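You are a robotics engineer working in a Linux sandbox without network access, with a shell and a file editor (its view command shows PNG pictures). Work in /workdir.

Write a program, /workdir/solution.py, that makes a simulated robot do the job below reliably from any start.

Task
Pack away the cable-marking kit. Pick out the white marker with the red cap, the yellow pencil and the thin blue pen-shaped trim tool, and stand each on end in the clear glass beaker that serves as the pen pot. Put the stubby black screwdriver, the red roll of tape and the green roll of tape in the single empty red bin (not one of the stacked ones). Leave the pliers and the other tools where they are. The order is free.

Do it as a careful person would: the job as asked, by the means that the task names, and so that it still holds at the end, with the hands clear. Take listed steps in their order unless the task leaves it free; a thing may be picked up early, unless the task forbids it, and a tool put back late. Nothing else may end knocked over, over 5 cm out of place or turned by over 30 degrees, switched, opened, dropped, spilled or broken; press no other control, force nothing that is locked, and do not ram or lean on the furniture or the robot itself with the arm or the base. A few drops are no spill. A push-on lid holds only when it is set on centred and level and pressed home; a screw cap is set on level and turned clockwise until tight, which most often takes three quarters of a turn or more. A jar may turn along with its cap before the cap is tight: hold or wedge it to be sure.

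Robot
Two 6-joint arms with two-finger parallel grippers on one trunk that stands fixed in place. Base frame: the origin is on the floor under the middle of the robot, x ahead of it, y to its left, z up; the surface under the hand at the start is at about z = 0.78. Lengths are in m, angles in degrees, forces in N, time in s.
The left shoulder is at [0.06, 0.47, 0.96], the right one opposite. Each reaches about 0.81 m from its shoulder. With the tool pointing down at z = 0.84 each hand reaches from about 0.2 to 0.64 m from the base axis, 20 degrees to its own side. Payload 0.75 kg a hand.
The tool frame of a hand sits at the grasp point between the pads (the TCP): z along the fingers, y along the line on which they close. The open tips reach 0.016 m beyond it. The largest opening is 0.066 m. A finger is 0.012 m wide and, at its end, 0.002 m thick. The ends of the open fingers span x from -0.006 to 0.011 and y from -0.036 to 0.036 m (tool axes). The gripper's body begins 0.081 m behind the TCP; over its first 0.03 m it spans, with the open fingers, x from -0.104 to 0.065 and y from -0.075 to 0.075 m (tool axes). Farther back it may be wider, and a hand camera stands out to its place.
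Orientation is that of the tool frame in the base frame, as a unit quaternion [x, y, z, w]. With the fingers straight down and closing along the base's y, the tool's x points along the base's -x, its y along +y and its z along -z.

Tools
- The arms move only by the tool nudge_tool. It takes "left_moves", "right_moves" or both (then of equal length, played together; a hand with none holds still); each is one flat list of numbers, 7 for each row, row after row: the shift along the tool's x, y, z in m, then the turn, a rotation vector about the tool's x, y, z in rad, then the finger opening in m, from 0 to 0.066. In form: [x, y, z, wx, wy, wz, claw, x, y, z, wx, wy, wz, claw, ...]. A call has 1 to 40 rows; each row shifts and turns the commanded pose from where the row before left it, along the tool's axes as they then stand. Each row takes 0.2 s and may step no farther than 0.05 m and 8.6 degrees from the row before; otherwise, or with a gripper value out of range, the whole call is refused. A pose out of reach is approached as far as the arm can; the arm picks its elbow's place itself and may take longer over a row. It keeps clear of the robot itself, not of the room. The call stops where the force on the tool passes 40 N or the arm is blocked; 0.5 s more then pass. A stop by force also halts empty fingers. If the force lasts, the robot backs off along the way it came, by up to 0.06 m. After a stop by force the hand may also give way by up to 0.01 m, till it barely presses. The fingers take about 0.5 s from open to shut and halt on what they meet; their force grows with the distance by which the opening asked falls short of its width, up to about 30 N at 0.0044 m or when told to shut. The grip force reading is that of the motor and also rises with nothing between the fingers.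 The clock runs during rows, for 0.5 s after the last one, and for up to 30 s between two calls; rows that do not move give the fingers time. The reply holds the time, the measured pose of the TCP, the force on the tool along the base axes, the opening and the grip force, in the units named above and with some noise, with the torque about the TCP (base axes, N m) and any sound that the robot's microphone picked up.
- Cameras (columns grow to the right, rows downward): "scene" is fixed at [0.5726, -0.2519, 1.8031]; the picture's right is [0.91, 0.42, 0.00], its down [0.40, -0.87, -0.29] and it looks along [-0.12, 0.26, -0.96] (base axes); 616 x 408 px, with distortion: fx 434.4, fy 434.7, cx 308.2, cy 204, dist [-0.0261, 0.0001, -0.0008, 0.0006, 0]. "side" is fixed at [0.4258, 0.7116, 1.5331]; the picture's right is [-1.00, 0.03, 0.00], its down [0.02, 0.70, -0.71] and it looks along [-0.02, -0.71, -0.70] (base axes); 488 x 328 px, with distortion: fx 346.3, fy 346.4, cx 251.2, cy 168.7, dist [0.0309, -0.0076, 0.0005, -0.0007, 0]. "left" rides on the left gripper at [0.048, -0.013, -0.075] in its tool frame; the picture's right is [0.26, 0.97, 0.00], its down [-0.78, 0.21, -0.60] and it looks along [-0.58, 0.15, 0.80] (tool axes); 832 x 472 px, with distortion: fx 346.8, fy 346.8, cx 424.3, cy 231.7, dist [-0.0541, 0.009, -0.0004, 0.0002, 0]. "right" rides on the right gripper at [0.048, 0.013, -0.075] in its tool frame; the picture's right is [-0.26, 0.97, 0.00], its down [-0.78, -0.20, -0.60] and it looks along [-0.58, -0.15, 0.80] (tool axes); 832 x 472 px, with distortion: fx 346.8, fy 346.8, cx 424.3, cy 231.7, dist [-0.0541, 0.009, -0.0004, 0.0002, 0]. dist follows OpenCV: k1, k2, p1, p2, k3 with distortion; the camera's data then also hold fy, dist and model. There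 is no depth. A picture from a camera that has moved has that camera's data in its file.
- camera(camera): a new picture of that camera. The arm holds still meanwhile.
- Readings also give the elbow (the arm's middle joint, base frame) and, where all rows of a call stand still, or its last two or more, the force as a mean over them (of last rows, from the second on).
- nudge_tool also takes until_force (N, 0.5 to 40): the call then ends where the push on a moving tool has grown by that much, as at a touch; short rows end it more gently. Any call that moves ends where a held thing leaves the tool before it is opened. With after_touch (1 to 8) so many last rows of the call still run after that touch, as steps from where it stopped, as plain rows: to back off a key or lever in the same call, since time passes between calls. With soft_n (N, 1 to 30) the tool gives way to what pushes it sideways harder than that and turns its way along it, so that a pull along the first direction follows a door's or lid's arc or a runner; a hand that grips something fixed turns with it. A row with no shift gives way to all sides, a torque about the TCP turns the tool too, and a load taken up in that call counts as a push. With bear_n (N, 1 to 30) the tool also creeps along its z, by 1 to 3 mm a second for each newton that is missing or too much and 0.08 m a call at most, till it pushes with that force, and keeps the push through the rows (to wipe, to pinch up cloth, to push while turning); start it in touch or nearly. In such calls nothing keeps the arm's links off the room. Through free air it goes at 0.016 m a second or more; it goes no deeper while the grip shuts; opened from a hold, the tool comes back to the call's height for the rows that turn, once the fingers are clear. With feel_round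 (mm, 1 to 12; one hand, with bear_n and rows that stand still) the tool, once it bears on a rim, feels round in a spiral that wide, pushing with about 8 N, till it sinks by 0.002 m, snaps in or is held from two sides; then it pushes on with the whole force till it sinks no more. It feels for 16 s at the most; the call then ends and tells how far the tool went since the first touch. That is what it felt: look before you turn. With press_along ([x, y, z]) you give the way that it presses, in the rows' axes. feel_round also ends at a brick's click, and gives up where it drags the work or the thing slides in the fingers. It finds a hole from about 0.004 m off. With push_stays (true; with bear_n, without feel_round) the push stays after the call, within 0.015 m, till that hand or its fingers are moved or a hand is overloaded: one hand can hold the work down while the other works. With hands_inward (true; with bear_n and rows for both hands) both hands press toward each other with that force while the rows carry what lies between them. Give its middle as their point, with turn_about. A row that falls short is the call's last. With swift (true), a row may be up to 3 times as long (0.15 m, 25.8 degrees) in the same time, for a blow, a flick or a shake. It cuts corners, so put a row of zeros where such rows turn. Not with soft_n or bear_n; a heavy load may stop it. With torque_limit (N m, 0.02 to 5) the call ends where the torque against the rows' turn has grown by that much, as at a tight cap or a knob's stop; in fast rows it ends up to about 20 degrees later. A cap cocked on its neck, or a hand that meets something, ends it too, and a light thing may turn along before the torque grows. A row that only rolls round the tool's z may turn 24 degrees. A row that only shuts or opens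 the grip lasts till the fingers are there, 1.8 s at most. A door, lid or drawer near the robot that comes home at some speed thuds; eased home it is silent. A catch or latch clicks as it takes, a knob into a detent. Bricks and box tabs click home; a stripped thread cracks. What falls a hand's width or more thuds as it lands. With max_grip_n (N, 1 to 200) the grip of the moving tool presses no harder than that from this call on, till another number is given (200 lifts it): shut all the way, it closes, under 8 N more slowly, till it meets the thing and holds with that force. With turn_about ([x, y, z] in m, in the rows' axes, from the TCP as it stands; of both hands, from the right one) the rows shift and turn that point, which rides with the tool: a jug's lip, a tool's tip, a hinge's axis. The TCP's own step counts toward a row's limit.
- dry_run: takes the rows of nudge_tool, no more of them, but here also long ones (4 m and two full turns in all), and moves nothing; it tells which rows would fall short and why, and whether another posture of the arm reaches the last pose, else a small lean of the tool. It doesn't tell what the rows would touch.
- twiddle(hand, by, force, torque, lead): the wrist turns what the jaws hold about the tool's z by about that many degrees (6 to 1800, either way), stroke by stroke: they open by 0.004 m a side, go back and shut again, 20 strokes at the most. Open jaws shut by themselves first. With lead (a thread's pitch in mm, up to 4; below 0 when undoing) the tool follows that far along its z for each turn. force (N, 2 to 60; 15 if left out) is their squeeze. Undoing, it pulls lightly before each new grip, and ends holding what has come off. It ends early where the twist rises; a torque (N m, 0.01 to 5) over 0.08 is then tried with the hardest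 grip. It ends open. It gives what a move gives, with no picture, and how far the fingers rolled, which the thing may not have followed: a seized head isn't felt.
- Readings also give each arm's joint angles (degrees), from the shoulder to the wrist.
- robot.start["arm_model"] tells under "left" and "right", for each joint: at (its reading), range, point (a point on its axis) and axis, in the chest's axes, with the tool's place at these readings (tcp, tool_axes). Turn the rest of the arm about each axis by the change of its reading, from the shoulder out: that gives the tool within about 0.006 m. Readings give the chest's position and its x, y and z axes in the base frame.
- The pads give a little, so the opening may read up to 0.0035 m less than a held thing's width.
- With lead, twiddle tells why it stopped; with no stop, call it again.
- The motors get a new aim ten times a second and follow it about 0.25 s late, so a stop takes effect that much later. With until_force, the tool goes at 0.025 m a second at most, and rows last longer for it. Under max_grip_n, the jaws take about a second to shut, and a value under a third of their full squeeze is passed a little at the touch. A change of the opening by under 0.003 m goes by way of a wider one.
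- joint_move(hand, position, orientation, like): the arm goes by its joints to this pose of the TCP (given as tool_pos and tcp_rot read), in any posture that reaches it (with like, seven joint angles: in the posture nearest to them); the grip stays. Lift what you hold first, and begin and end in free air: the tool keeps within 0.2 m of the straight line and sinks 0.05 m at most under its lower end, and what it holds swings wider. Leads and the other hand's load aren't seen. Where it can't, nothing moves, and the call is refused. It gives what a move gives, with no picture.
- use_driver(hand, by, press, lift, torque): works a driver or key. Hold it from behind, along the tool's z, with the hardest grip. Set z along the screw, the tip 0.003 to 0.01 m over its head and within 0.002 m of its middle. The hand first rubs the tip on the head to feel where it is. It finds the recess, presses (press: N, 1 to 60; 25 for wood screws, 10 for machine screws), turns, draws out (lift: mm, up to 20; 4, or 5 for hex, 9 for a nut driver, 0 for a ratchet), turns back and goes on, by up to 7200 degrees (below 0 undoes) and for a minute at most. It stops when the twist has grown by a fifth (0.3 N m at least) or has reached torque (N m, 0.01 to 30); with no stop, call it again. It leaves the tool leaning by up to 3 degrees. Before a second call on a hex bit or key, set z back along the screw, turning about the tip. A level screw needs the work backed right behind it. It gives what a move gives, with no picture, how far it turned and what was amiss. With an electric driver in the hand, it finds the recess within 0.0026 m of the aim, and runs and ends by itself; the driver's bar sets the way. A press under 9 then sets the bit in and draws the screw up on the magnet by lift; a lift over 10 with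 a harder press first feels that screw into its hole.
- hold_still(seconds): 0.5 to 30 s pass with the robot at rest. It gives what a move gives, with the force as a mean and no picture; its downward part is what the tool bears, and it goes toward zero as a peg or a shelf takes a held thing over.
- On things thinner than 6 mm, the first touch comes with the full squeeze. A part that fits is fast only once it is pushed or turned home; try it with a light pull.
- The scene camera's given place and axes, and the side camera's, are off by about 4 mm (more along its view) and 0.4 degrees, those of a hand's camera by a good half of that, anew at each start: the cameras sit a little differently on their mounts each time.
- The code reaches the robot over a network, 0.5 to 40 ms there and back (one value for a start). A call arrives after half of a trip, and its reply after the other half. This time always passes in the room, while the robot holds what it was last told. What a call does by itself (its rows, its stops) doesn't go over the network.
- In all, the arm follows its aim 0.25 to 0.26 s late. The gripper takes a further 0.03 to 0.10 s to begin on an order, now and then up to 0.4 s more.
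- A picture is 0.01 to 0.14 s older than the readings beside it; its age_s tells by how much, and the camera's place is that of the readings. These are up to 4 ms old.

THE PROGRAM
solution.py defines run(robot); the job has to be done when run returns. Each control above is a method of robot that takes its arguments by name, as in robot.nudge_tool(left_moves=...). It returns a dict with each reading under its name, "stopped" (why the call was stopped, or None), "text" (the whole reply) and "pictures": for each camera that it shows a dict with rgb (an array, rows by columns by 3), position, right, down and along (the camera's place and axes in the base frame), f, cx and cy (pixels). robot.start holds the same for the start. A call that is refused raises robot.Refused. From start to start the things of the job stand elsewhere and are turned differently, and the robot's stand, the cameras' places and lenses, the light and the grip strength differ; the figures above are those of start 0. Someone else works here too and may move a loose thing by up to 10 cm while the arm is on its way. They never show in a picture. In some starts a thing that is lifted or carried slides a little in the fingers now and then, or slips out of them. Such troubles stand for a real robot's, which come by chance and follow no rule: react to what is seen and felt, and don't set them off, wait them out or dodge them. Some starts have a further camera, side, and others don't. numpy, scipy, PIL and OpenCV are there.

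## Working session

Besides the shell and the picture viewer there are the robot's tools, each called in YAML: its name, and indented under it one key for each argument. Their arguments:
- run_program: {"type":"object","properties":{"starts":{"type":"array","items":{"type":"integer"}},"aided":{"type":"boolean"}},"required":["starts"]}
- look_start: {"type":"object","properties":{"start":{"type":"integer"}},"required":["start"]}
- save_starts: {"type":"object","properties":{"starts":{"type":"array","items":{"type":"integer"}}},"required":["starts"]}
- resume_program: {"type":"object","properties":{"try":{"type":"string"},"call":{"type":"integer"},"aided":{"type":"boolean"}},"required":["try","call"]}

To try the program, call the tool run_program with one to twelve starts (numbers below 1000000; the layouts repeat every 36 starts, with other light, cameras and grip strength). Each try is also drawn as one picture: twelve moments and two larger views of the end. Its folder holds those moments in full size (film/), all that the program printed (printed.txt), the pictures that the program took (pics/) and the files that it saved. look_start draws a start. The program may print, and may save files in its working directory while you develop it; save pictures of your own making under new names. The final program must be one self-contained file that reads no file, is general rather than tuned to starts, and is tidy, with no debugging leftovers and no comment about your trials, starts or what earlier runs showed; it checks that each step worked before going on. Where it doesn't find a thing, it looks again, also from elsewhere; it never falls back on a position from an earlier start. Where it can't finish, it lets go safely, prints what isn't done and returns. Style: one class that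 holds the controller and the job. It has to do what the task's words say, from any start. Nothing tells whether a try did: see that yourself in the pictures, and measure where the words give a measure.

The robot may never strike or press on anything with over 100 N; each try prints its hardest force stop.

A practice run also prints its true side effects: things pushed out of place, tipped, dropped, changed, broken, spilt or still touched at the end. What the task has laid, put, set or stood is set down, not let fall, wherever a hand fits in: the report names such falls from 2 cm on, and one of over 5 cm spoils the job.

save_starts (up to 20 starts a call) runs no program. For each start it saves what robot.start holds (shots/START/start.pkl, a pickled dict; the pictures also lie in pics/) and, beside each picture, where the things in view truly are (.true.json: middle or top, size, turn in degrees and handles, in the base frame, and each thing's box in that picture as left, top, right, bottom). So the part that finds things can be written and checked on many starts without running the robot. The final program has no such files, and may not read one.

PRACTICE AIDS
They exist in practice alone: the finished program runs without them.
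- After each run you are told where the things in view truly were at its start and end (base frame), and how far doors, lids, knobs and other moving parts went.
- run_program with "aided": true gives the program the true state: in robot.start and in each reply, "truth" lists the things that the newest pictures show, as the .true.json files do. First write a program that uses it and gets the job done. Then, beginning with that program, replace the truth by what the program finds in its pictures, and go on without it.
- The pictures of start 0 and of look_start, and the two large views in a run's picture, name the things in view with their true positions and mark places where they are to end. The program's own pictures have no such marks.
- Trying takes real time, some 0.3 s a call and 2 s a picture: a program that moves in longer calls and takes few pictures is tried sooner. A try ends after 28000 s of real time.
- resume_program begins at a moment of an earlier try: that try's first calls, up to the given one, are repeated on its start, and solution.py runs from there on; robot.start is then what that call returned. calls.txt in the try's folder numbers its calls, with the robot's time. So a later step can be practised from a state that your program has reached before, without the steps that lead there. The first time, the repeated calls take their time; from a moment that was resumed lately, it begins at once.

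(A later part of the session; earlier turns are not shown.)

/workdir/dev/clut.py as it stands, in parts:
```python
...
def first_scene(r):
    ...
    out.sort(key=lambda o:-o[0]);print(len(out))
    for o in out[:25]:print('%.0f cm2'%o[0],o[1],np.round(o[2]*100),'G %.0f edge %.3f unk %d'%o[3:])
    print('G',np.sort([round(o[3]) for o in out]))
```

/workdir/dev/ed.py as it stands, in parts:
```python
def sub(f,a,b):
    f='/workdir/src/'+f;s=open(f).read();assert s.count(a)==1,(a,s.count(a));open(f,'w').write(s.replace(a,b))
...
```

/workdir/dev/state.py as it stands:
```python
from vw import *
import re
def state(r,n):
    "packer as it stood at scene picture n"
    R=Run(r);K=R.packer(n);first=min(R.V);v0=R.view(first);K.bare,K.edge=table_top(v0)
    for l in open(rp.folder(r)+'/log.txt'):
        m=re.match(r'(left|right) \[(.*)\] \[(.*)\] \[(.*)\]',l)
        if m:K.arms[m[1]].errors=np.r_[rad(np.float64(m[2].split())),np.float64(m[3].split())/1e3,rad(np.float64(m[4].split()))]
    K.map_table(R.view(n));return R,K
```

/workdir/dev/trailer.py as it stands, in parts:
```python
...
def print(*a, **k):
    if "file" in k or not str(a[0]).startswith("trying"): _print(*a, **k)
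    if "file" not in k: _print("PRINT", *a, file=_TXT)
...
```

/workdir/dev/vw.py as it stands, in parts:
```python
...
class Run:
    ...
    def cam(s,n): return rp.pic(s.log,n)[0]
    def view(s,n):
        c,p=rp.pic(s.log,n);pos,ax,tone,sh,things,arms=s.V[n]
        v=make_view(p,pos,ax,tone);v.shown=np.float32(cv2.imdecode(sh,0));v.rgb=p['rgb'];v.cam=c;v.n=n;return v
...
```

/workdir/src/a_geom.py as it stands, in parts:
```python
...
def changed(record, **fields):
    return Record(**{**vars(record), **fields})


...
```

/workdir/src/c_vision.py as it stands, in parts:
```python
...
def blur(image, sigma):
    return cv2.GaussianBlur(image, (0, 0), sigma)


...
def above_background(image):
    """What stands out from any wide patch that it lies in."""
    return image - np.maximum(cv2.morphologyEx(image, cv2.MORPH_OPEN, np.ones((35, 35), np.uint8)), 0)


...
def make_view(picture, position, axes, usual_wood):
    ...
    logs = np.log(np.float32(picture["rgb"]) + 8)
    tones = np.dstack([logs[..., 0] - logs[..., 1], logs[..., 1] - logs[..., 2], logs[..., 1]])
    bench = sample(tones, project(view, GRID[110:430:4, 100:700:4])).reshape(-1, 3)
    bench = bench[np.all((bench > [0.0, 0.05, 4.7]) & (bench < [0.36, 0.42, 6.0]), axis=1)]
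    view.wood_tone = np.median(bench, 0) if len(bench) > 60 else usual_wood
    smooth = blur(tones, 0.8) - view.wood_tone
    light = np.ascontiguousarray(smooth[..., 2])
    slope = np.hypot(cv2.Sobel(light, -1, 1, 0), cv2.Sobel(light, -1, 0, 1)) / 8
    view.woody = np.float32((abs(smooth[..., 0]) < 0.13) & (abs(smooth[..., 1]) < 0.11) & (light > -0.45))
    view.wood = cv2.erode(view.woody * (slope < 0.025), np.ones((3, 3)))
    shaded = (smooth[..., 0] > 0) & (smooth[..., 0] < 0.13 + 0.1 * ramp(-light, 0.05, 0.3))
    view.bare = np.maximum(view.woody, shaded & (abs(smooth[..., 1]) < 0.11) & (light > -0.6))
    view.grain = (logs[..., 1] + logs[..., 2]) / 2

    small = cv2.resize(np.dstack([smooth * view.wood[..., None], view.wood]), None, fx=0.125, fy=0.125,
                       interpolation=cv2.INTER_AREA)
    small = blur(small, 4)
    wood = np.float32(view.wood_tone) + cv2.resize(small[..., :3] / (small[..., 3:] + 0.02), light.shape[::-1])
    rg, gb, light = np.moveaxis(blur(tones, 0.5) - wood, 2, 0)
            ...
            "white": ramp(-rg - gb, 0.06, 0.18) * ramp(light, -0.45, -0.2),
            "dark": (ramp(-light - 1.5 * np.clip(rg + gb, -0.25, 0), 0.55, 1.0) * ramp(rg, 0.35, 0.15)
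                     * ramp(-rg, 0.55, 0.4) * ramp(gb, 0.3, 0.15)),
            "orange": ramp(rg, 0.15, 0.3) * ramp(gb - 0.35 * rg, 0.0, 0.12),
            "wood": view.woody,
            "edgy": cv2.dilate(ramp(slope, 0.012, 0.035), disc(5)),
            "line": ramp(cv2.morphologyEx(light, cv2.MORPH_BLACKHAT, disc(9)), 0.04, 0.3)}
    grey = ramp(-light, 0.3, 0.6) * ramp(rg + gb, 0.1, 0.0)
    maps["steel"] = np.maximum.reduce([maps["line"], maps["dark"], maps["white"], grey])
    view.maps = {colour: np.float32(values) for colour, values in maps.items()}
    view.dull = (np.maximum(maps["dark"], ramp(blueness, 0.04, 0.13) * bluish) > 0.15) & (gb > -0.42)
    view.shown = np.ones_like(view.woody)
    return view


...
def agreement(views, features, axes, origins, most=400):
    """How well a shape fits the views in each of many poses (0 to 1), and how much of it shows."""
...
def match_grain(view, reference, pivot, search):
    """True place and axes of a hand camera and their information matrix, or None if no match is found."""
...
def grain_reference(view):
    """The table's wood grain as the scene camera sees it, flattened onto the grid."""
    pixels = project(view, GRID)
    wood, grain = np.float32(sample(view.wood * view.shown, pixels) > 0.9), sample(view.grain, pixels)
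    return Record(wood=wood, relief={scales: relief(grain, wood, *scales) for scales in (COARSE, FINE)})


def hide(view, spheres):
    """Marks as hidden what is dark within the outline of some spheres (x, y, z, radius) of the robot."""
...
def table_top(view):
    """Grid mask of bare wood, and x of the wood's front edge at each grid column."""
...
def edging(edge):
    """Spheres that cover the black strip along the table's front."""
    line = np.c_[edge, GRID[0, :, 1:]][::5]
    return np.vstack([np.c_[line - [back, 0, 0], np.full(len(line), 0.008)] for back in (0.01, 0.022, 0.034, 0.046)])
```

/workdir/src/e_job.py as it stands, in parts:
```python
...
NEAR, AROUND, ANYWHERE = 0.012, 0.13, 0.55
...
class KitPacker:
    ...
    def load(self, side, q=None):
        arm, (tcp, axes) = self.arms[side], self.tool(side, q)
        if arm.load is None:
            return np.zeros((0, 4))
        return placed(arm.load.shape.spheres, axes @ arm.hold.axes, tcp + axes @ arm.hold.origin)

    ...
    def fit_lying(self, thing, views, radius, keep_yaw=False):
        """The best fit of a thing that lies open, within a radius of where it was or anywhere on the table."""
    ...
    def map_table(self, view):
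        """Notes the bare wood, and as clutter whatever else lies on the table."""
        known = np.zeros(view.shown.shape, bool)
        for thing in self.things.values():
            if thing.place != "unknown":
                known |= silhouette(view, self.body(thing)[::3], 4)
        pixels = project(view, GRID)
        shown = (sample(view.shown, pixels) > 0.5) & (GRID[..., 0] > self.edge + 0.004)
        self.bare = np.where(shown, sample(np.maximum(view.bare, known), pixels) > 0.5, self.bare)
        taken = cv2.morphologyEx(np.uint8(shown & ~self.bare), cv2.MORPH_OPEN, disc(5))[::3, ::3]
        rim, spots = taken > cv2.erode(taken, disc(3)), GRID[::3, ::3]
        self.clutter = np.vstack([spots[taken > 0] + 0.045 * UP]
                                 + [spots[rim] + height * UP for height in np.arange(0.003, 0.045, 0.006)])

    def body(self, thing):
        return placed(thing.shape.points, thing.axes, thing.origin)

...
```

View /workdir/view/a.png

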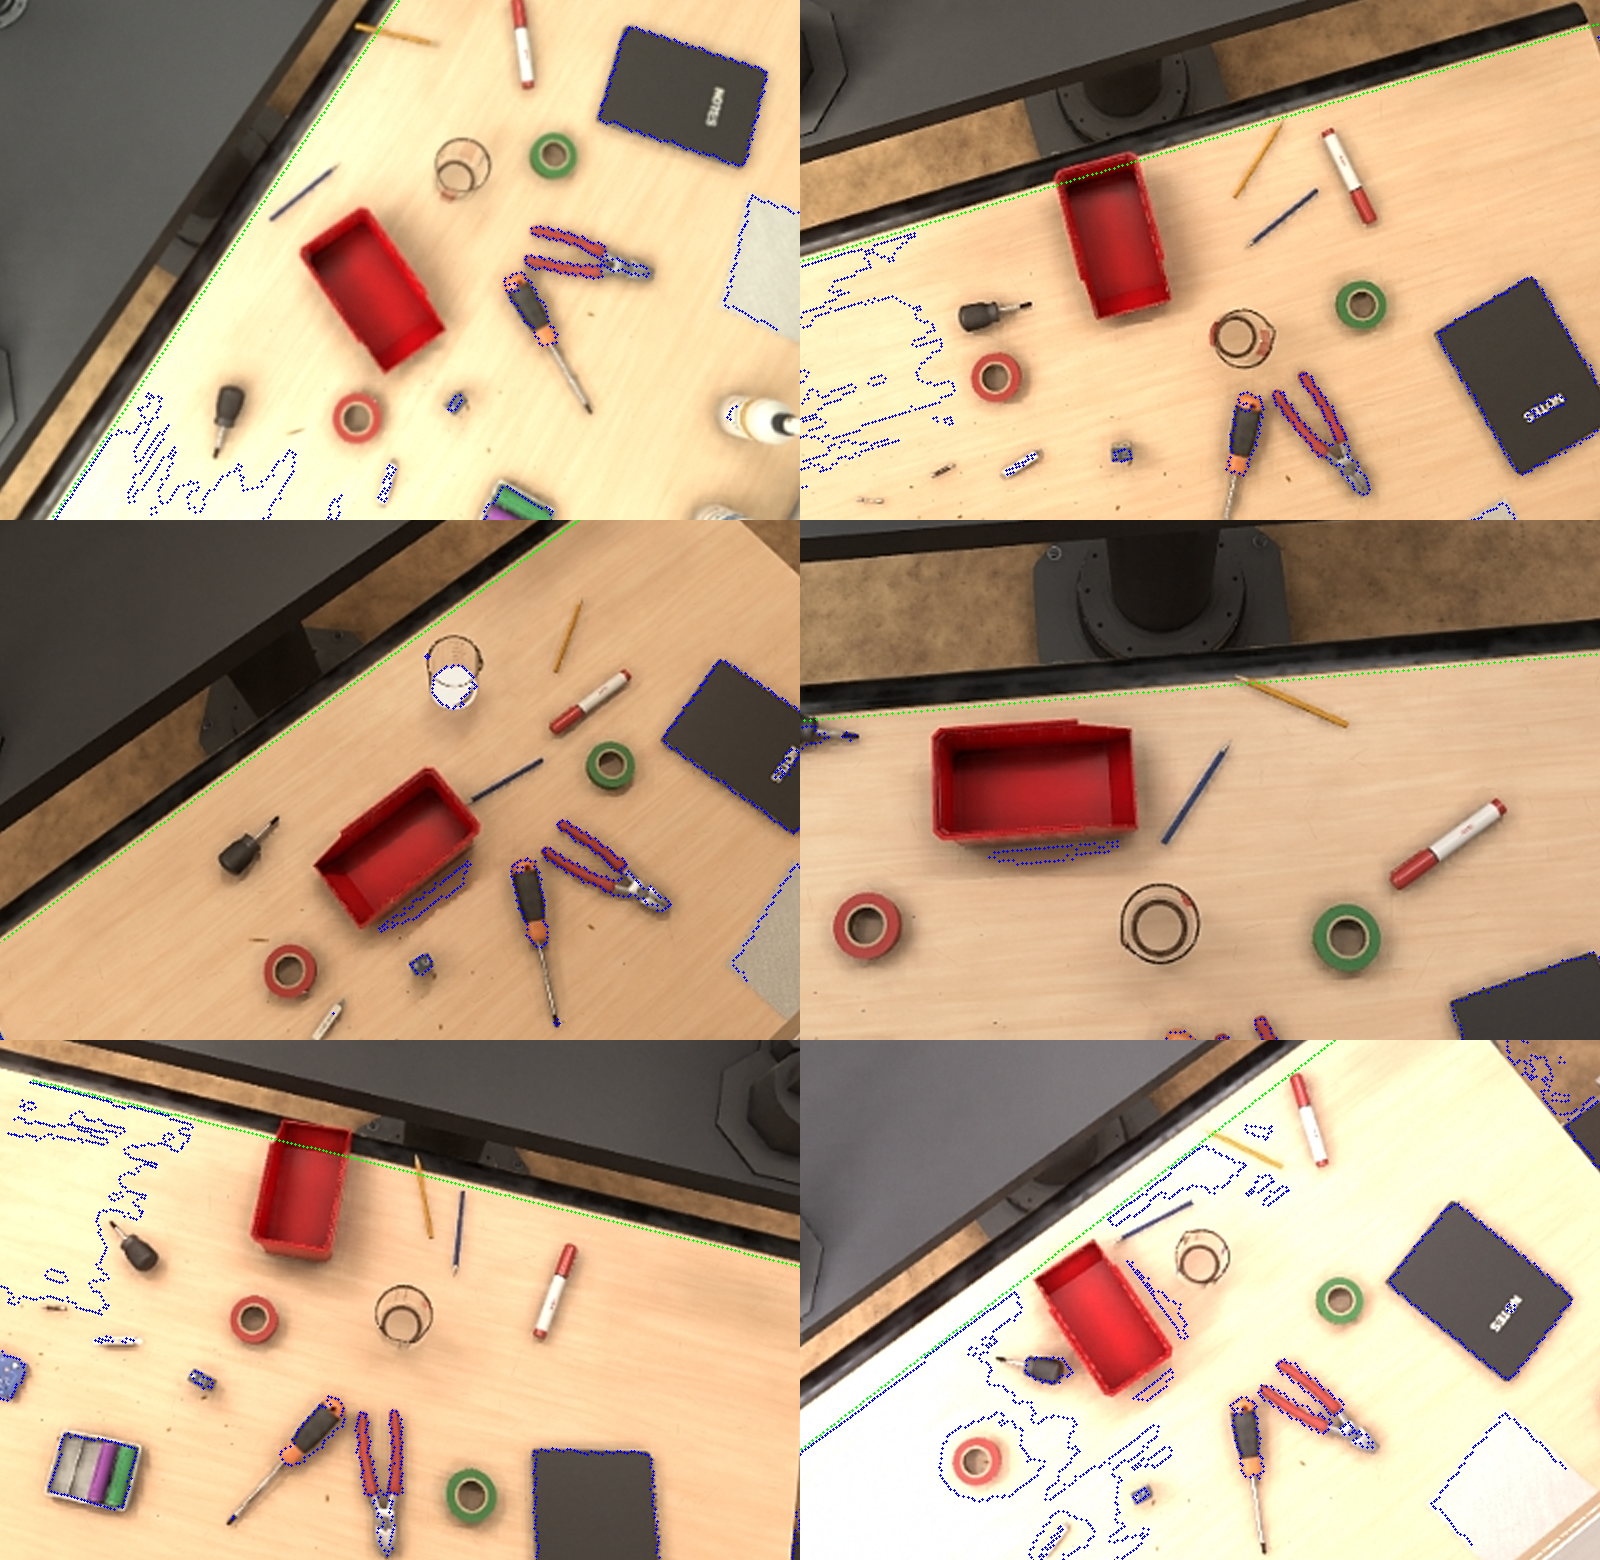

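```bash
cd /workdir/dev; cat > scores.py <<'E'
# scene-only detection on the first scene picture of each run
from clut import *
out={}
for f in sorted(glob.glob('/tmp/clut_*.pkl')):
    r=f[10:-4];K,v=first_scene(r)
    hide(v,edging(K.edge))
    for n,t in K.things.items():
        fit=K.fit_lying(t,[v],ANYWHERE)
        out[r,n]=(fit.score,np.linalg.norm(fit.origin-t.origin) if t.place=='table' else -1,fit.origin)
pickle.dump(out,open('/tmp/scores_%s.pkl'%sys.argv[1],'wb'))
E
cat > grains.py <<'E'
# grain likeness of the hand pictures of some runs
from state import *
for r in sys.argv[1:]:
    R=Run(r);first=min(R.V);v0=R.view(first);_,edge=table_top(v0);hide(v0,edging(edge));ref=grain_reference(v0);L=[];S=[]
    for n in [n for n in R.V if R.cam(n)!='scene'][:26]:
        v=R.view(n);piv=R.V[n][5][v.cam][0][0];m=match_grain(v,ref,piv,False)
        L.append(0 if m is None else round(m.likeness*100))
        if m:S.append(np.linalg.norm(m.position+m.axes.T@v.axes@(piv-v.position)-piv)*1e3)
    print(r,L,'mean shift %.1f'%np.mean(S),flush=True)
E
cp -r ../src /tmp/src_023
(OMP_NUM_THREADS=1 python3 scores.py old &
OMP_NUM_THREADS=1 python3 grains.py 023_start176 011_start31 015_start79 017_start135 022_start164 017_start128 023_start171; wait); cat slips.py
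```

```text
023_start176 [83, 77, 79, 74, 79, 81, 70, 80, 71, 76, 72, 0, 0, 0, 0, 76, 75, 0, 0, 0, 72, 71, 69, 76, 74, 81] mean shift 1.8
011_start31 [85, 80, 82, 82, 84, 85, 80, 73, 79, 81, 73, 79, 83, 71, 0, 0, 0, 0, 76, 82, 76, 0, 82, 82, 86, 84] mean shift 1.3
015_start79 [89, 85, 76, 83, 85, 85, 83, 74, 94, 89, 80, 73, 81, 69, 86, 83, 78, 77, 77, 85, 76, 0, 88, 88, 89, 75] mean shift 0.9
017_start135 [88, 84, 81, 79, 86, 82, 78, 81, 72, 0, 81, 79, 81, 73, 83, 73, 77, 70, 79, 81, 73, 0, 83, 81, 85, 0] mean shift 0.7
022_start164 [88, 87, 83, 86, 85, 89, 83, 86, 84, 86, 80, 87, 84, 82, 76, 86, 87, 82, 74, 0, 0, 86, 86, 0, 0, 79] mean shift 1.0
017_start128 [86, 88, 82, 83, 84, 89, 84, 87, 81, 0, 87, 84, 85, 76, 83, 85, 80, 0, 87, 85, 0, 0, 0, 0, 85, 83] mean shift 0.8
023_start171 [89, 87, 83, 81, 87, 85, 82, 80, 74, 71, 84, 81, 84, 77, 0, 73, 79, 76, 84, 83, 0, 0, 80, 78, 83, 0] mean shift 0.9
from vw import *
import re
for d in sorted(glob.glob('/workdir/runs/0[12]*')):
    try:L=open(d+'/log.txt').read().split('\n')
    except: continue
    log=None
    for i,l in enumerate(L):
        if l.startswith('PICK'):name,side=l.split(' ',3)[3].split(' >')[0].rsplit(' ',1)
        m=re.match(r'   STOP (\d+) stopped in row (\d+).*left the tool',l)
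        if m:
            log=log or rp.load(d.split('/')[-1])[1];n=int(m[1]);p=np.array(log[n-1][2][side+'_tool_pos']);p0=np.array(log[n-2][2][side+'_tool_pos'])
            f=next((re.search(r'([\d.]+) sh [\d.]+ \[\s*([-\d.]+)\s+([-\d.]+)',x) for x in L[i:] if re.match(r'\s+(table|home) '+name,x)),None)
            print(d[14:],name,'row',m[2],'of',len(log[n-1][1][side+'_moves'])//7,'from',(p0-[0,0,.78])*1e3,'moved',(p-p0)*1e3,'rest',f and (f[1],np.float64([f[2],f[3]])-p[:2]*1e3))
```

```bash
cd /workdir/dev; python3 - <<'E'
from ed import *
sub('c_vision.py','''    view.woody = np.float32((abs(smooth[..., 0]) < 0.13) & (abs(smooth[..., 1]) < 0.11) & (light > -0.45))
    view.wood = cv2.erode(view.woody * (slope < 0.025), np.ones((3, 3)))
''','''    woody = (abs(smooth[..., 0]) < 0.13) & (abs(smooth[..., 1]) < 0.11) & (light > -0.45)
    burnt = np.all(blur(np.float32(picture["rgb"]), 0.8)[..., :2] > [247, 225], axis=2)
    view.woody = np.float32(woody | burnt)
    view.wood = cv2.erode(np.float32(woody & (slope < 0.025)), np.ones((3, 3)))
''')
sub('c_vision.py','''[maps["line"], maps["dark"], maps["white"], grey]''','''[maps["line"], maps["dark"], above_background(maps["white"]), grey]''')
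sub('e_job.py','''self.body(thing)[::3], 4)''','''self.body(thing)[::3], 9 if thing.name == "bin" else 4)''')
E
cat > cmp.py <<'E'
import pickle,sys,numpy as np
a,b=[pickle.load(open('/tmp/scores_%s.pkl'%s,'rb')) for s in sys.argv[1:3]]
for n in sorted({k[1] for k in a}):
    ks=[k for k in a if k[1]==n and k in b]
    print(n,'mean %.3f -> %.3f'%(np.mean([a[k][0] for k in ks]),np.mean([b[k][0] for k in ks])),'low',np.round(np.sort([b[k][0] for k in ks])[:8],2),'wrong',[(k[0],round(b[k][0],2)) for k in ks if b[k][1]>.012])
    for k in ks:
        if abs(a[k][0]-b[k][0])>.03:print('    ',k[0],'%.2f -> %.2f'%(a[k][0],b[k][0]),'%.0f %.0f'%(a[k][1]*1e3,b[k][1]*1e3))
E
(OMP_NUM_THREADS=1 python3 scores.py new &
OMP_NUM_THREADS=1 python3 clut.py | head -12; OMP_NUM_THREADS=1 python3 slips.py; wait); python3 cmp.py old new
```

```text
102
31 cm2 022_start167 [ 23.  29. 520.] G 173 edge 0.297 unk 1
18 cm2 023_start176 [  2.  17. 555.] G 249 edge 0.250 unk 1
17 cm2 015_start34 [ 14.  25. 537.] G 207 edge 0.258 unk 1
11 cm2 017_start128 [ 15.  24. 542.] G 218 edge 0.256 unk 1
11 cm2 019_start154 [ 17.  15. 522.] G 176 edge 0.307 unk 1
9 cm2 022_start164 [ 15.  25. 542.] G 217 edge 0.265 unk 1
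9 cm2 022_start165 [ 18.  21. 528.] G 187 edge 0.353 unk 1
6 cm2 022_start169 [ 20.  26. 512.] G 160 edge 0.254 unk 1
6 cm2 017_start133 [ 17.  26. 533.] G 199 edge 0.260 unk 1
6 cm2 013_start25 [ 23.  25. 528.] G 188 edge 0.256 unk 1
5 cm2 013_start61 [ 11.  18. 540.] G 214 edge 0.259 unk 1
010_start13 green tape row 7 of 7 from [635.1 201.7  26.9] moved [ 0.3 -0.1 74.2] rest ('0.85', array([  9.3, -20.6]))
010_start13 pencil row 7 of 7 from [373.8 107.3  18.5] moved [-0.9 -1.9 75.5] rest ('0.94', array([-49.2, -42.7]))
010_start20 pencil row 1 of 35 from [265.7 213.8  96.1] moved [ 1.3 -0.5  2.1] rest ('0.89', array([32.5, 30. ]))
011_start22 trim tool row 4 of 7 from [302.4  49.7  20. ] moved [ 0.5 -4.  28.6] rest ('0.91', array([28. , 52.3]))
011_start33 pencil row 7 of 7 from [323.5 219.6  17.7] moved [ 3.2  0.6 75.5] rest ('0.87', array([ 29.3, -29.7]))
015_start34 trim tool row 1 of 22 from [255.8 167.6  97.7] moved [ 1.5 -2.9  3.6] rest ('0.50', array([ 443.3, -524.8]))
015_start73 screwdriver row 17 of 25 from [ 317.8 -437.   101.8] moved [ 31.4 185.3  38.6] rest ('0.91', array([ 19.2, -57.6]))
015_start73 screwdriver row 7 of 7 from [ 367.2 -303.5   21.2] moved [ 1.1  0.6 78.2] rest ('0.91', array([ 5.5, -9.9]))
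015_start75 screwdriver row 11 of 17 from [ 318.9 -189.3   97.1] moved [ 184.4 -103.7  -12.9] rest ('0.85', array([-66.4,  64.9]))
016_start123 screwdriver row 7 of 7 from [ 305.5 -341.7   20.1] moved [-1.5  3.3 78.4] rest ('0.89', array([ 6.3, 11.7]))
017_start132 screwdriver row 7 of 7 from [ 496.5 -469.7   16.3] moved [ 3.3 -0.3 77.1] rest ('0.88', array([49.9, -8.8]))
018_start140 pencil row 2 of 2 from [370.5 195.4  20.5] moved [ 2.1 -2.1 14.4] rest ('0.87', array([-53.2, -13.3]))
018_start140 pencil row 9 of 40 from [427.5 195.7  96.9] moved [  3.6 -18.   53.6] rest ('0.91', array([58.3, 49.6]))
018_start142 screwdriver row 7 of 7 from [ 369.9 -259.9   19.1] moved [ 0.   1.9 76.4] rest ('0.86', array([-18.9, -42.4]))
018_start147 trim tool row 5 of 5 from [330.2  87.6  33.3] moved [57.6 -0.8 20.3] rest ('0.65', array([ 31. , -26.7]))
019_start155 screwdriver row 12 of 12 from [ 471.  -250.9   94.5] moved [-43.  162.9  38.1] rest ('0.62', array([ 348.8, -331.5]))
019_start155 trim tool row 7 of 7 from [463.1  86.4  25.7] moved [ 0.3  3.2 76. ] rest ('0.91', array([ 28.5, -19. ]))
021_start155 trim tool row 7 of 7 from [499.5 158.7  23.6] moved [-2.   0.8 75.5] rest ('0.92', array([ 26.4, -17. ]))
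022_start158 screwdriver row 11 of 13 from [ 497.2 -351.3   95.9] moved [ 21.5 147.7  26.6] rest ('0.86', array([ 61.3, -95.1]))
023_start170 screwdriver row 7 of 12 from [ 336.2 -255.   100.6] moved [ 7.1 79.4 13.7] rest ('0.60', array([242.2, 504.1]))
023_start172 screwdriver row 7 of 7 from [ 459.9 -181.3   21.5] moved [ 0.1  0.7 77.5] rest ('0.89', array([  6.5, -18.6]))
023_start177 marker row 1 of 21 from [484.2 328.9  98.2] moved [1.  0.1 1.5] rest ('0.88', array([ -6.1, -20.5]))
beaker mean 0.841 -> 0.841 low [0.65 0.73 0.74 0.76 0.78 0.78 0.78 0.78] wrong []
bin mean 0.864 -> 0.864 low [0.63 0.77 0.78 0.79 0.79 0.79 0.79 0.79] wrong [('010_start18', 0.82), ('019_start157', 0.63)]
green tape mean 0.881 -> 0.881 low [0.54 0.64 0.79 0.79 0.81 0.82 0.82 0.82] wrong []
marker mean 0.892 -> 0.892 low [0.66 0.78 0.78 0.81 0.81 0.82 0.83 0.83] wrong []
pencil mean 0.853 -> 0.853 low [0.65 0.68 0.69 0.73 0.74 0.74 0.75 0.75] wrong [('017_start134', 0.86), ('018_start145', 0.65)]
red tape mean 0.912 -> 0.912 low [0.57 0.63 0.83 0.84 0.87 0.87 0.87 0.88] wrong []
screwdriver mean 0.822 -> 0.822 low [0.55 0.57 0.57 0.6  0.61 0.61 0.64 0.64] wrong [('021_start155', 0.57)]
trim tool mean 0.874 -> 0.874 low [0.4  0.71 0.74 0.76 0.77 0.77 0.78 0.78] wrong [('010_start10', 0.86), ('010_start14', 0.78), ('010_start18', 0.79), ('011_start27', 0.91), ('016_start124', 0.9)]
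```

```bash
cd /workdir/dev; ls -l /tmp/scores_*; python3 - <<'E'
import pickle
a,b=[pickle.load(open('/tmp/scores_%s.pkl'%s,'rb')) for s in ('old','new')]
for k in a:
    if k[0] in('023_start176','017_start135'):print(k,'%.3f %.3f'%(a[k][0],b[k][0]))
print(sorted([(round(b[k][0],2),k[0]) for k in b if k[1]=='screwdriver'])[:24])
E
cat > /tmp/t2.py <<'E'
import sys;sys.path.insert(0,'/workdir/dev')
from clut import *
np.set_printoptions(precision=2)
for r in sys.argv[1:]:
    K,v=first_scene(r);hide(v,edging(K.edge));t=K.things['screwdriver'];fit=K.fit_lying(t,[v],ANYWHERE)
    print(r,'%.2f'%fit.score,fit.origin,'edge %.3f'%K.edge.mean(),[(p.colour,p.present,round(float(agreement([v],[changed(p,weight=2.0)],fit.axes[None],fit.origin[None])[0][0]),2)) for p in t.shape.features])
E
OMP_NUM_THREADS=1 python3 /tmp/t2.py 023_start176 017_start135 015_start34 017_start128 019_start154 022_start164 022_start165 022_start169 017_start133 013_start25 013_start61
```

```text
-rw-r--r-- 1 agent agent 76779 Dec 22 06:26 /tmp/scores_new.pkl
-rw-r--r-- 1 agent agent 76779 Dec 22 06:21 /tmp/scores_old.pkl
('017_start135', 'bin') 0.834 0.834
('017_start135', 'beaker') 0.900 0.900
('017_start135', 'marker') 0.896 0.896
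('017_start135', 'pencil') 0.873 0.873
('017_start135', 'trim tool') 0.896 0.896
('017_start135', 'red tape') 0.908 0.908
('017_start135', 'green tape') 0.931 0.931
('017_start135', 'screwdriver') 0.821 0.821
('023_start176', 'bin') 0.920 0.920
('023_start176', 'beaker') 0.847 0.847
('023_start176', 'marker') 0.660 0.660
('023_start176', 'pencil') 0.865 0.866
('023_start176', 'trim tool') 0.867 0.890
('023_start176', 'red tape') 0.910 0.910
('023_start176', 'green tape') 0.885 0.885
('023_start176', 'screwdriver') 0.649 0.649
[(0.55, '014_start30'), (0.57, '013_start25'), (0.57, '021_start155'), (0.6, '022_start169'), (0.61, '013_start61'), (0.61, '017_start133'), (0.64, '010_start21'), (0.64, '022_start164'), (0.65, '010_start10'), (0.65, '017_start118'), (0.65, '017_start128'), (0.65, '023_start176'), (0.66, '019_start154'), (0.67, '017_start129'), (0.68, '022_start165'), (0.7, '010_start20'), (0.74, '015_start34'), (0.74, '018_start140'), (0.75, '018_start147'), (0.76, '023_start180'), (0.79, '019_start121'), (0.8, '015_start75'), (0.81, '019_start153'), (0.82, '010_start16')]
023_start176 0.65 [ 0.4  -0.22  0.8 ] edge 0.250 [('dark', True, 0.9), ('dark', False, 0.86), ('steel', True, 0.65), ('steel', False, 0.87), ('wood', True, 0.58), ('green', False, 1.0), ('orange', False, 1.0)]
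017_start135 0.82 [ 0.48 -0.36  0.8 ] edge 0.264 [('dark', True, 0.96), ('dark', False, 0.98), ('steel', True, 0.67), ('steel', False, 0.85), ('wood', True, 1.0), ('green', False, 1.0), ('orange', False, 1.0)]
015_start34 0.74 [ 0.35 -0.31  0.8 ] edge 0.258 [('dark', True, 0.88), ('dark', False, 0.99), ('steel', True, 0.6), ('steel', False, 0.7), ('wood', True, 1.0), ('green', False, 1.0), ('orange', False, 1.0)]
017_start128 0.65 [ 0.26 -0.2   0.8 ] edge 0.256 [('dark', True, 0.95), ('dark', False, 0.94), ('steel', True, 0.89), ('steel', False, 0.61), ('wood', True, 0.96), ('green', False, 0.99), ('orange', False, 0.99)]
019_start154 0.66 [ 0.31 -0.34  0.8 ] edge 0.307 [('dark', True, 0.96), ('dark', False, 0.97), ('steel', True, 0.93), ('steel', False, 0.53), ('wood', True, 0.98), ('green', False, 0.99), ('orange', False, 0.99)]
022_start164 0.64 [ 0.27 -0.2   0.8 ] edge 0.265 [('dark', True, 0.95), ('dark', False, 0.96), ('steel', True, 0.94), ('steel', False, 0.54), ('wood', True, 0.98), ('green', False, 0.99), ('orange', False, 0.99)]
022_start165 0.68 [ 0.36 -0.41  0.8 ] edge 0.353 [('dark', True, 0.98), ('dark', False, 0.94), ('steel', True, 0.92), ('steel', False, 0.54), ('wood', True, 0.95), ('green', False, 0.99), ('orange', False, 1.0)]
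022_start169 0.60 [ 0.25 -0.3   0.8 ] edge 0.254 [('dark', True, 0.9), ('dark', False, 0.97), ('steel', True, 0.94), ('steel', False, 0.66), ('wood', True, 0.98), ('green', False, 0.99), ('orange', False, 0.99)]
017_start133 0.61 [ 0.25 -0.32  0.8 ] edge 0.260 [('dark', True, 0.92), ('dark', False, 0.93), ('steel', True, 0.92), ('steel', False, 0.78), ('wood', True, 0.96), ('green', False, 0.99), ('orange', False, 0.99)]
013_start25 0.57 [ 0.25 -0.31  0.8 ] edge 0.256 [('dark', True, 0.97), ('dark', False, 0.93), ('steel', True, 0.85), ('steel', False, 0.65), ('wood', True, 0.89), ('green', False, 0.99), ('orange', False, 0.99)]
013_start61 0.61 [ 0.25 -0.31  0.8 ] edge 0.259 [('dark', True, 0.91), ('dark', False, 0.96), ('steel', True, 0.86), ('steel', False, 0.86), ('wood', True, 0.99), ('green', False, 0.99), ('orange', False, 0.99)]
```

save_starts:
  starts: [1020,1021,1022,1023,1024,1025,1026,1027,1028,1029,1030,1031,1032,1033,1034,1035,1036,1037,1038,1039]

```text
shots/1020: start.pkl, pics/000_scene.true.json, pics/000_right.true.json, pics/000_left.true.json, pics/000_side.true.json
shots/1021: start.pkl, pics/000_scene.true.json, pics/000_right.true.json, pics/000_left.true.json, pics/000_side.true.json
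shots/1022: start.pkl, pics/000_scene.true.json, pics/000_right.true.json, pics/000_left.true.json, pics/000_side.true.json
shots/1023: start.pkl, pics/000_scene.true.json, pics/000_right.true.json, pics/000_left.true.json, pics/000_side.true.json
shots/1024: start.pkl, pics/000_scene.true.json, pics/000_right.true.json, pics/000_left.true.json, pics/000_side.true.json
shots/1025: start.pkl, pics/000_scene.true.json, pics/000_right.true.json, pics/000_left.true.json, pics/000_side.true.json
shots/1026: start.pkl, pics/000_scene.true.json, pics/000_right.true.json, pics/000_left.true.json, pics/000_side.true.json
shots/1027: start.pkl, pics/000_scene.true.json, pics/000_right.true.json, pics/000_left.true.json, pics/000_side.true.json
shots/1028: start.pkl, pics/000_scene.true.json, pics/000_right.true.json, pics/000_left.true.json, pics/000_side.true.json
shots/1029: start.pkl, pics/000_scene.true.json, pics/000_right.true.json, pics/000_left.true.json, pics/000_side.true.json
shots/1030: start.pkl, pics/000_scene.true.json, pics/000_right.true.json, pics/000_left.true.json, pics/000_side.true.json
shots/1031: start.pkl, pics/000_scene.true.json, pics/000_right.true.json, pics/000_left.true.json, pics/000_side.true.json
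shots/1032: start.pkl, pics/000_scene.true.json, pics/000_right.true.json, pics/000_left.true.json, pics/000_side.true.json
shots/1033: start.pkl, pics/000_scene.true.json, pics/000_right.true.json, pics/000_left.true.json, pics/000_side.true.json
shots/1034: start.pkl, pics/000_scene.true.json, pics/000_right.true.json, pics/000_left.true.json, pics/000_side.true.json
shots/1035: start.pkl, pics/000_scene.true.json, pics/000_right.true.json, pics/000_left.true.json, pics/000_side.true.json
shots/1036: start.pkl, pics/000_scene.true.json, pics/000_right.true.json, pics/000_left.true.json, pics/000_side.true.json
shots/1037: start.pkl, pics/000_scene.true.json, pics/000_right.true.json, pics/000_left.true.json, pics/000_side.true.json
shots/1038: start.pkl, pics/000_scene.true.json, pics/000_right.true.json, pics/000_left.true.json, pics/000_side.true.json
shots/1039: start.pkl, pics/000_scene.true.json, pics/000_right.true.json, pics/000_left.true.json, pics/000_side.true.json
```

save_starts:
  starts: [1040,1041,1042,1043,1044,1045,1046,1047,1048,1049,1050,1051,1052,1053,1054,1055,1056,1057,1058,1059]

```text
shots/1040: start.pkl, pics/000_scene.true.json, pics/000_right.true.json, pics/000_left.true.json, pics/000_side.true.json
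shots/1041: start.pkl, pics/000_scene.true.json, pics/000_right.true.json, pics/000_left.true.json, pics/000_side.true.json
shots/1042: start.pkl, pics/000_scene.true.json, pics/000_right.true.json, pics/000_left.true.json, pics/000_side.true.json
shots/1043: start.pkl, pics/000_scene.true.json, pics/000_right.true.json, pics/000_left.true.json, pics/000_side.true.json
shots/1044: start.pkl, pics/000_scene.true.json, pics/000_right.true.json, pics/000_left.true.json, pics/000_side.true.json
shots/1045: start.pkl, pics/000_scene.true.json, pics/000_right.true.json, pics/000_left.true.json, pics/000_side.true.json
shots/1046: start.pkl, pics/000_scene.true.json, pics/000_right.true.json, pics/000_left.true.json, pics/000_side.true.json
shots/1047: start.pkl, pics/000_scene.true.json, pics/000_right.true.json, pics/000_left.true.json, pics/000_side.true.json
shots/1048: start.pkl, pics/000_scene.true.json, pics/000_right.true.json, pics/000_left.true.json, pics/000_side.true.json
shots/1049: start.pkl, pics/000_scene.true.json, pics/000_right.true.json, pics/000_left.true.json, pics/000_side.true.json
shots/1050: start.pkl, pics/000_scene.true.json, pics/000_right.true.json, pics/000_left.true.json, pics/000_side.true.json
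shots/1051: start.pkl, pics/000_scene.true.json, pics/000_right.true.json, pics/000_left.true.json, pics/000_side.true.json
shots/1052: start.pkl, pics/000_scene.true.json, pics/000_right.true.json, pics/000_left.true.json, pics/000_side.true.json
shots/1053: start.pkl, pics/000_scene.true.json, pics/000_right.true.json, pics/000_left.true.json, pics/000_side.true.json
shots/1054: start.pkl, pics/000_scene.true.json, pics/000_right.true.json, pics/000_left.true.json, pics/000_side.true.json
shots/1055: start.pkl, pics/000_scene.true.json, pics/000_right.true.json, pics/000_left.true.json, pics/000_side.true.json
shots/1056: start.pkl, pics/000_scene.true.json, pics/000_right.true.json, pics/000_left.true.json, pics/000_side.true.json
shots/1057: start.pkl, pics/000_scene.true.json, pics/000_right.true.json, pics/000_left.true.json, pics/000_side.true.json
shots/1058: start.pkl, pics/000_scene.true.json, pics/000_right.true.json, pics/000_left.true.json, pics/000_side.true.json
shots/1059: start.pkl, pics/000_scene.true.json, pics/000_right.true.json, pics/000_left.true.json, pics/000_side.true.json
```

save_starts:
  starts: [1060,1061,1062,1063,1064,1065,1066,1067,1068,1069,1070,1071,1072,1073,1074,1075,1076,1077,1078,1079]

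```text
shots/1060: start.pkl, pics/000_scene.true.json, pics/000_right.true.json, pics/000_left.true.json, pics/000_side.true.json
shots/1061: start.pkl, pics/000_scene.true.json, pics/000_right.true.json, pics/000_left.true.json, pics/000_side.true.json
shots/1062: start.pkl, pics/000_scene.true.json, pics/000_right.true.json, pics/000_left.true.json, pics/000_side.true.json
shots/1063: start.pkl, pics/000_scene.true.json, pics/000_right.true.json, pics/000_left.true.json, pics/000_side.true.json
shots/1064: start.pkl, pics/000_scene.true.json, pics/000_right.true.json, pics/000_left.true.json, pics/000_side.true.json
shots/1065: start.pkl, pics/000_scene.true.json, pics/000_right.true.json, pics/000_left.true.json, pics/000_side.true.json
shots/1066: start.pkl, pics/000_scene.true.json, pics/000_right.true.json, pics/000_left.true.json, pics/000_side.true.json
shots/1067: start.pkl, pics/000_scene.true.json, pics/000_right.true.json, pics/000_left.true.json, pics/000_side.true.json
shots/1068: start.pkl, pics/000_scene.true.json, pics/000_right.true.json, pics/000_left.true.json, pics/000_side.true.json
shots/1069: start.pkl, pics/000_scene.true.json, pics/000_right.true.json, pics/000_left.true.json, pics/000_side.true.json
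shots/1070: start.pkl, pics/000_scene.true.json, pics/000_right.true.json, pics/000_left.true.json, pics/000_side.true.json
shots/1071: start.pkl, pics/000_scene.true.json, pics/000_right.true.json, pics/000_left.true.json, pics/000_side.true.json
shots/1072: start.pkl, pics/000_scene.true.json, pics/000_right.true.json, pics/000_left.true.json, pics/000_side.true.json
shots/1073: start.pkl, pics/000_scene.true.json, pics/000_right.true.json, pics/000_left.true.json, pics/000_side.true.json
shots/1074: start.pkl, pics/000_scene.true.json, pics/000_right.true.json, pics/000_left.true.json, pics/000_side.true.json
shots/1075: start.pkl, pics/000_scene.true.json, pics/000_right.true.json, pics/000_left.true.json, pics/000_side.true.json
shots/1076: start.pkl, pics/000_scene.true.json, pics/000_right.true.json, pics/000_left.true.json, pics/000_side.true.json
shots/1077: start.pkl, pics/000_scene.true.json, pics/000_right.true.json, pics/000_left.true.json, pics/000_side.true.json
shots/1078: start.pkl, pics/000_scene.true.json, pics/000_right.true.json, pics/000_left.true.json, pics/000_side.true.json
shots/1079: start.pkl, pics/000_scene.true.json, pics/000_right.true.json, pics/000_left.true.json, pics/000_side.true.json
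```

save_starts:
  starts: [1080,1081,1082,1083,1084,1085,1086,1087,1088,1089,1090,1091,1092,1093,1094,1095,1096,1097,1098,1099]

```text
shots/1080: start.pkl, pics/000_scene.true.json, pics/000_right.true.json, pics/000_left.true.json, pics/000_side.true.json
shots/1081: start.pkl, pics/000_scene.true.json, pics/000_right.true.json, pics/000_left.true.json, pics/000_side.true.json
shots/1082: start.pkl, pics/000_scene.true.json, pics/000_right.true.json, pics/000_left.true.json, pics/000_side.true.json
shots/1083: start.pkl, pics/000_scene.true.json, pics/000_right.true.json, pics/000_left.true.json, pics/000_side.true.json
shots/1084: start.pkl, pics/000_scene.true.json, pics/000_right.true.json, pics/000_left.true.json, pics/000_side.true.json
shots/1085: start.pkl, pics/000_scene.true.json, pics/000_right.true.json, pics/000_left.true.json, pics/000_side.true.json
shots/1086: start.pkl, pics/000_scene.true.json, pics/000_right.true.json, pics/000_left.true.json, pics/000_side.true.json
shots/1087: start.pkl, pics/000_scene.true.json, pics/000_right.true.json, pics/000_left.true.json, pics/000_side.true.json
shots/1088: start.pkl, pics/000_scene.true.json, pics/000_right.true.json, pics/000_left.true.json, pics/000_side.true.json
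shots/1089: start.pkl, pics/000_scene.true.json, pics/000_right.true.json, pics/000_left.true.json, pics/000_side.true.json
shots/1090: start.pkl, pics/000_scene.true.json, pics/000_right.true.json, pics/000_left.true.json, pics/000_side.true.json
shots/1091: start.pkl, pics/000_scene.true.json, pics/000_right.true.json, pics/000_left.true.json, pics/000_side.true.json
shots/1092: start.pkl, pics/000_scene.true.json, pics/000_right.true.json, pics/000_left.true.json, pics/000_side.true.json
shots/1093: start.pkl, pics/000_scene.true.json, pics/000_right.true.json, pics/000_left.true.json, pics/000_side.true.json
shots/1094: start.pkl, pics/000_scene.true.json, pics/000_right.true.json, pics/000_left.true.json, pics/000_side.true.json
shots/1095: start.pkl, pics/000_scene.true.json, pics/000_right.true.json, pics/000_left.true.json, pics/000_side.true.json
shots/1096: start.pkl, pics/000_scene.true.json, pics/000_right.true.json, pics/000_left.true.json, pics/000_side.true.json
shots/1097: start.pkl, pics/000_scene.true.json, pics/000_right.true.json, pics/000_left.true.json, pics/000_side.true.json
shots/1098: start.pkl, pics/000_scene.true.json, pics/000_right.true.json, pics/000_left.true.json, pics/000_side.true.json
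shots/1099: start.pkl, pics/000_scene.true.json, pics/000_right.true.json, pics/000_left.true.json, pics/000_side.true.json
```

save_starts:
  starts: [1100,1101,1102,1103,1104,1105,1106,1107,1108,1109,1110,1111,1112,1113,1114,1115,1116,1117,1118,1119]

```text
shots/1100: start.pkl, pics/000_scene.true.json, pics/000_right.true.json, pics/000_left.true.json, pics/000_side.true.json
shots/1101: start.pkl, pics/000_scene.true.json, pics/000_right.true.json, pics/000_left.true.json, pics/000_side.true.json
shots/1102: start.pkl, pics/000_scene.true.json, pics/000_right.true.json, pics/000_left.true.json, pics/000_side.true.json
shots/1103: start.pkl, pics/000_scene.true.json, pics/000_right.true.json, pics/000_left.true.json, pics/000_side.true.json
shots/1104: start.pkl, pics/000_scene.true.json, pics/000_right.true.json, pics/000_left.true.json, pics/000_side.true.json
shots/1105: start.pkl, pics/000_scene.true.json, pics/000_right.true.json, pics/000_left.true.json, pics/000_side.true.json
shots/1106: start.pkl, pics/000_scene.true.json, pics/000_right.true.json, pics/000_left.true.json, pics/000_side.true.json
shots/1107: start.pkl, pics/000_scene.true.json, pics/000_right.true.json, pics/000_left.true.json, pics/000_side.true.json
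shots/1108: start.pkl, pics/000_scene.true.json, pics/000_right.true.json, pics/000_left.true.json, pics/000_side.true.json
shots/1109: start.pkl, pics/000_scene.true.json, pics/000_right.true.json, pics/000_left.true.json, pics/000_side.true.json
shots/1110: start.pkl, pics/000_scene.true.json, pics/000_right.true.json, pics/000_left.true.json, pics/000_side.true.json
shots/1111: start.pkl, pics/000_scene.true.json, pics/000_right.true.json, pics/000_left.true.json, pics/000_side.true.json
shots/1112: start.pkl, pics/000_scene.true.json, pics/000_right.true.json, pics/000_left.true.json, pics/000_side.true.json
shots/1113: start.pkl, pics/000_scene.true.json, pics/000_right.true.json, pics/000_left.true.json, pics/000_side.true.json
shots/1114: start.pkl, pics/000_scene.true.json, pics/000_right.true.json, pics/000_left.true.json, pics/000_side.true.json
shots/1115: start.pkl, pics/000_scene.true.json, pics/000_right.true.json, pics/000_left.true.json, pics/000_side.true.json
shots/1116: start.pkl, pics/000_scene.true.json, pics/000_right.true.json, pics/000_left.true.json, pics/000_side.true.json
shots/1117: start.pkl, pics/000_scene.true.json, pics/000_right.true.json, pics/000_left.true.json, pics/000_side.true.json
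shots/1118: start.pkl, pics/000_scene.true.json, pics/000_right.true.json, pics/000_left.true.json, pics/000_side.true.json
shots/1119: start.pkl, pics/000_scene.true.json, pics/000_right.true.json, pics/000_left.true.json, pics/000_side.true.json
```

save_starts:
  starts: [1120,1121,1122,1123,1124,1125,1126,1127,1128,1129,1130,1131,1132,1133,1134,1135,1136,1137,1138,1139]

```text
shots/1120: start.pkl, pics/000_scene.true.json, pics/000_right.true.json, pics/000_left.true.json, pics/000_side.true.json
shots/1121: start.pkl, pics/000_scene.true.json, pics/000_right.true.json, pics/000_left.true.json, pics/000_side.true.json
shots/1122: start.pkl, pics/000_scene.true.json, pics/000_right.true.json, pics/000_left.true.json, pics/000_side.true.json
shots/1123: start.pkl, pics/000_scene.true.json, pics/000_right.true.json, pics/000_left.true.json, pics/000_side.true.json
shots/1124: start.pkl, pics/000_scene.true.json, pics/000_right.true.json, pics/000_left.true.json, pics/000_side.true.json
shots/1125: start.pkl, pics/000_scene.true.json, pics/000_right.true.json, pics/000_left.true.json, pics/000_side.true.json
shots/1126: start.pkl, pics/000_scene.true.json, pics/000_right.true.json, pics/000_left.true.json, pics/000_side.true.json
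shots/1127: start.pkl, pics/000_scene.true.json, pics/000_right.true.json, pics/000_left.true.json, pics/000_side.true.json
shots/1128: start.pkl, pics/000_scene.true.json, pics/000_right.true.json, pics/000_left.true.json, pics/000_side.true.json
shots/1129: start.pkl, pics/000_scene.true.json, pics/000_right.true.json, pics/000_left.true.json, pics/000_side.true.json
shots/1130: start.pkl, pics/000_scene.true.json, pics/000_right.true.json, pics/000_left.true.json, pics/000_side.true.json
shots/1131: start.pkl, pics/000_scene.true.json, pics/000_right.true.json, pics/000_left.true.json, pics/000_side.true.json
shots/1132: start.pkl, pics/000_scene.true.json, pics/000_right.true.json, pics/000_left.true.json, pics/000_side.true.json
shots/1133: start.pkl, pics/000_scene.true.json, pics/000_right.true.json, pics/000_left.true.json, pics/000_side.true.json
shots/1134: start.pkl, pics/000_scene.true.json, pics/000_right.true.json, pics/000_left.true.json, pics/000_side.true.json
shots/1135: start.pkl, pics/000_scene.true.json, pics/000_right.true.json, pics/000_left.true.json, pics/000_side.true.json
shots/1136: start.pkl, pics/000_scene.true.json, pics/000_right.true.json, pics/000_left.true.json, pics/000_side.true.json
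shots/1137: start.pkl, pics/000_scene.true.json, pics/000_right.true.json, pics/000_left.true.json, pics/000_side.true.json
shots/1138: start.pkl, pics/000_scene.true.json, pics/000_right.true.json, pics/000_left.true.json, pics/000_side.true.json
shots/1139: start.pkl, pics/000_scene.true.json, pics/000_right.true.json, pics/000_left.true.json, pics/000_side.true.json
```

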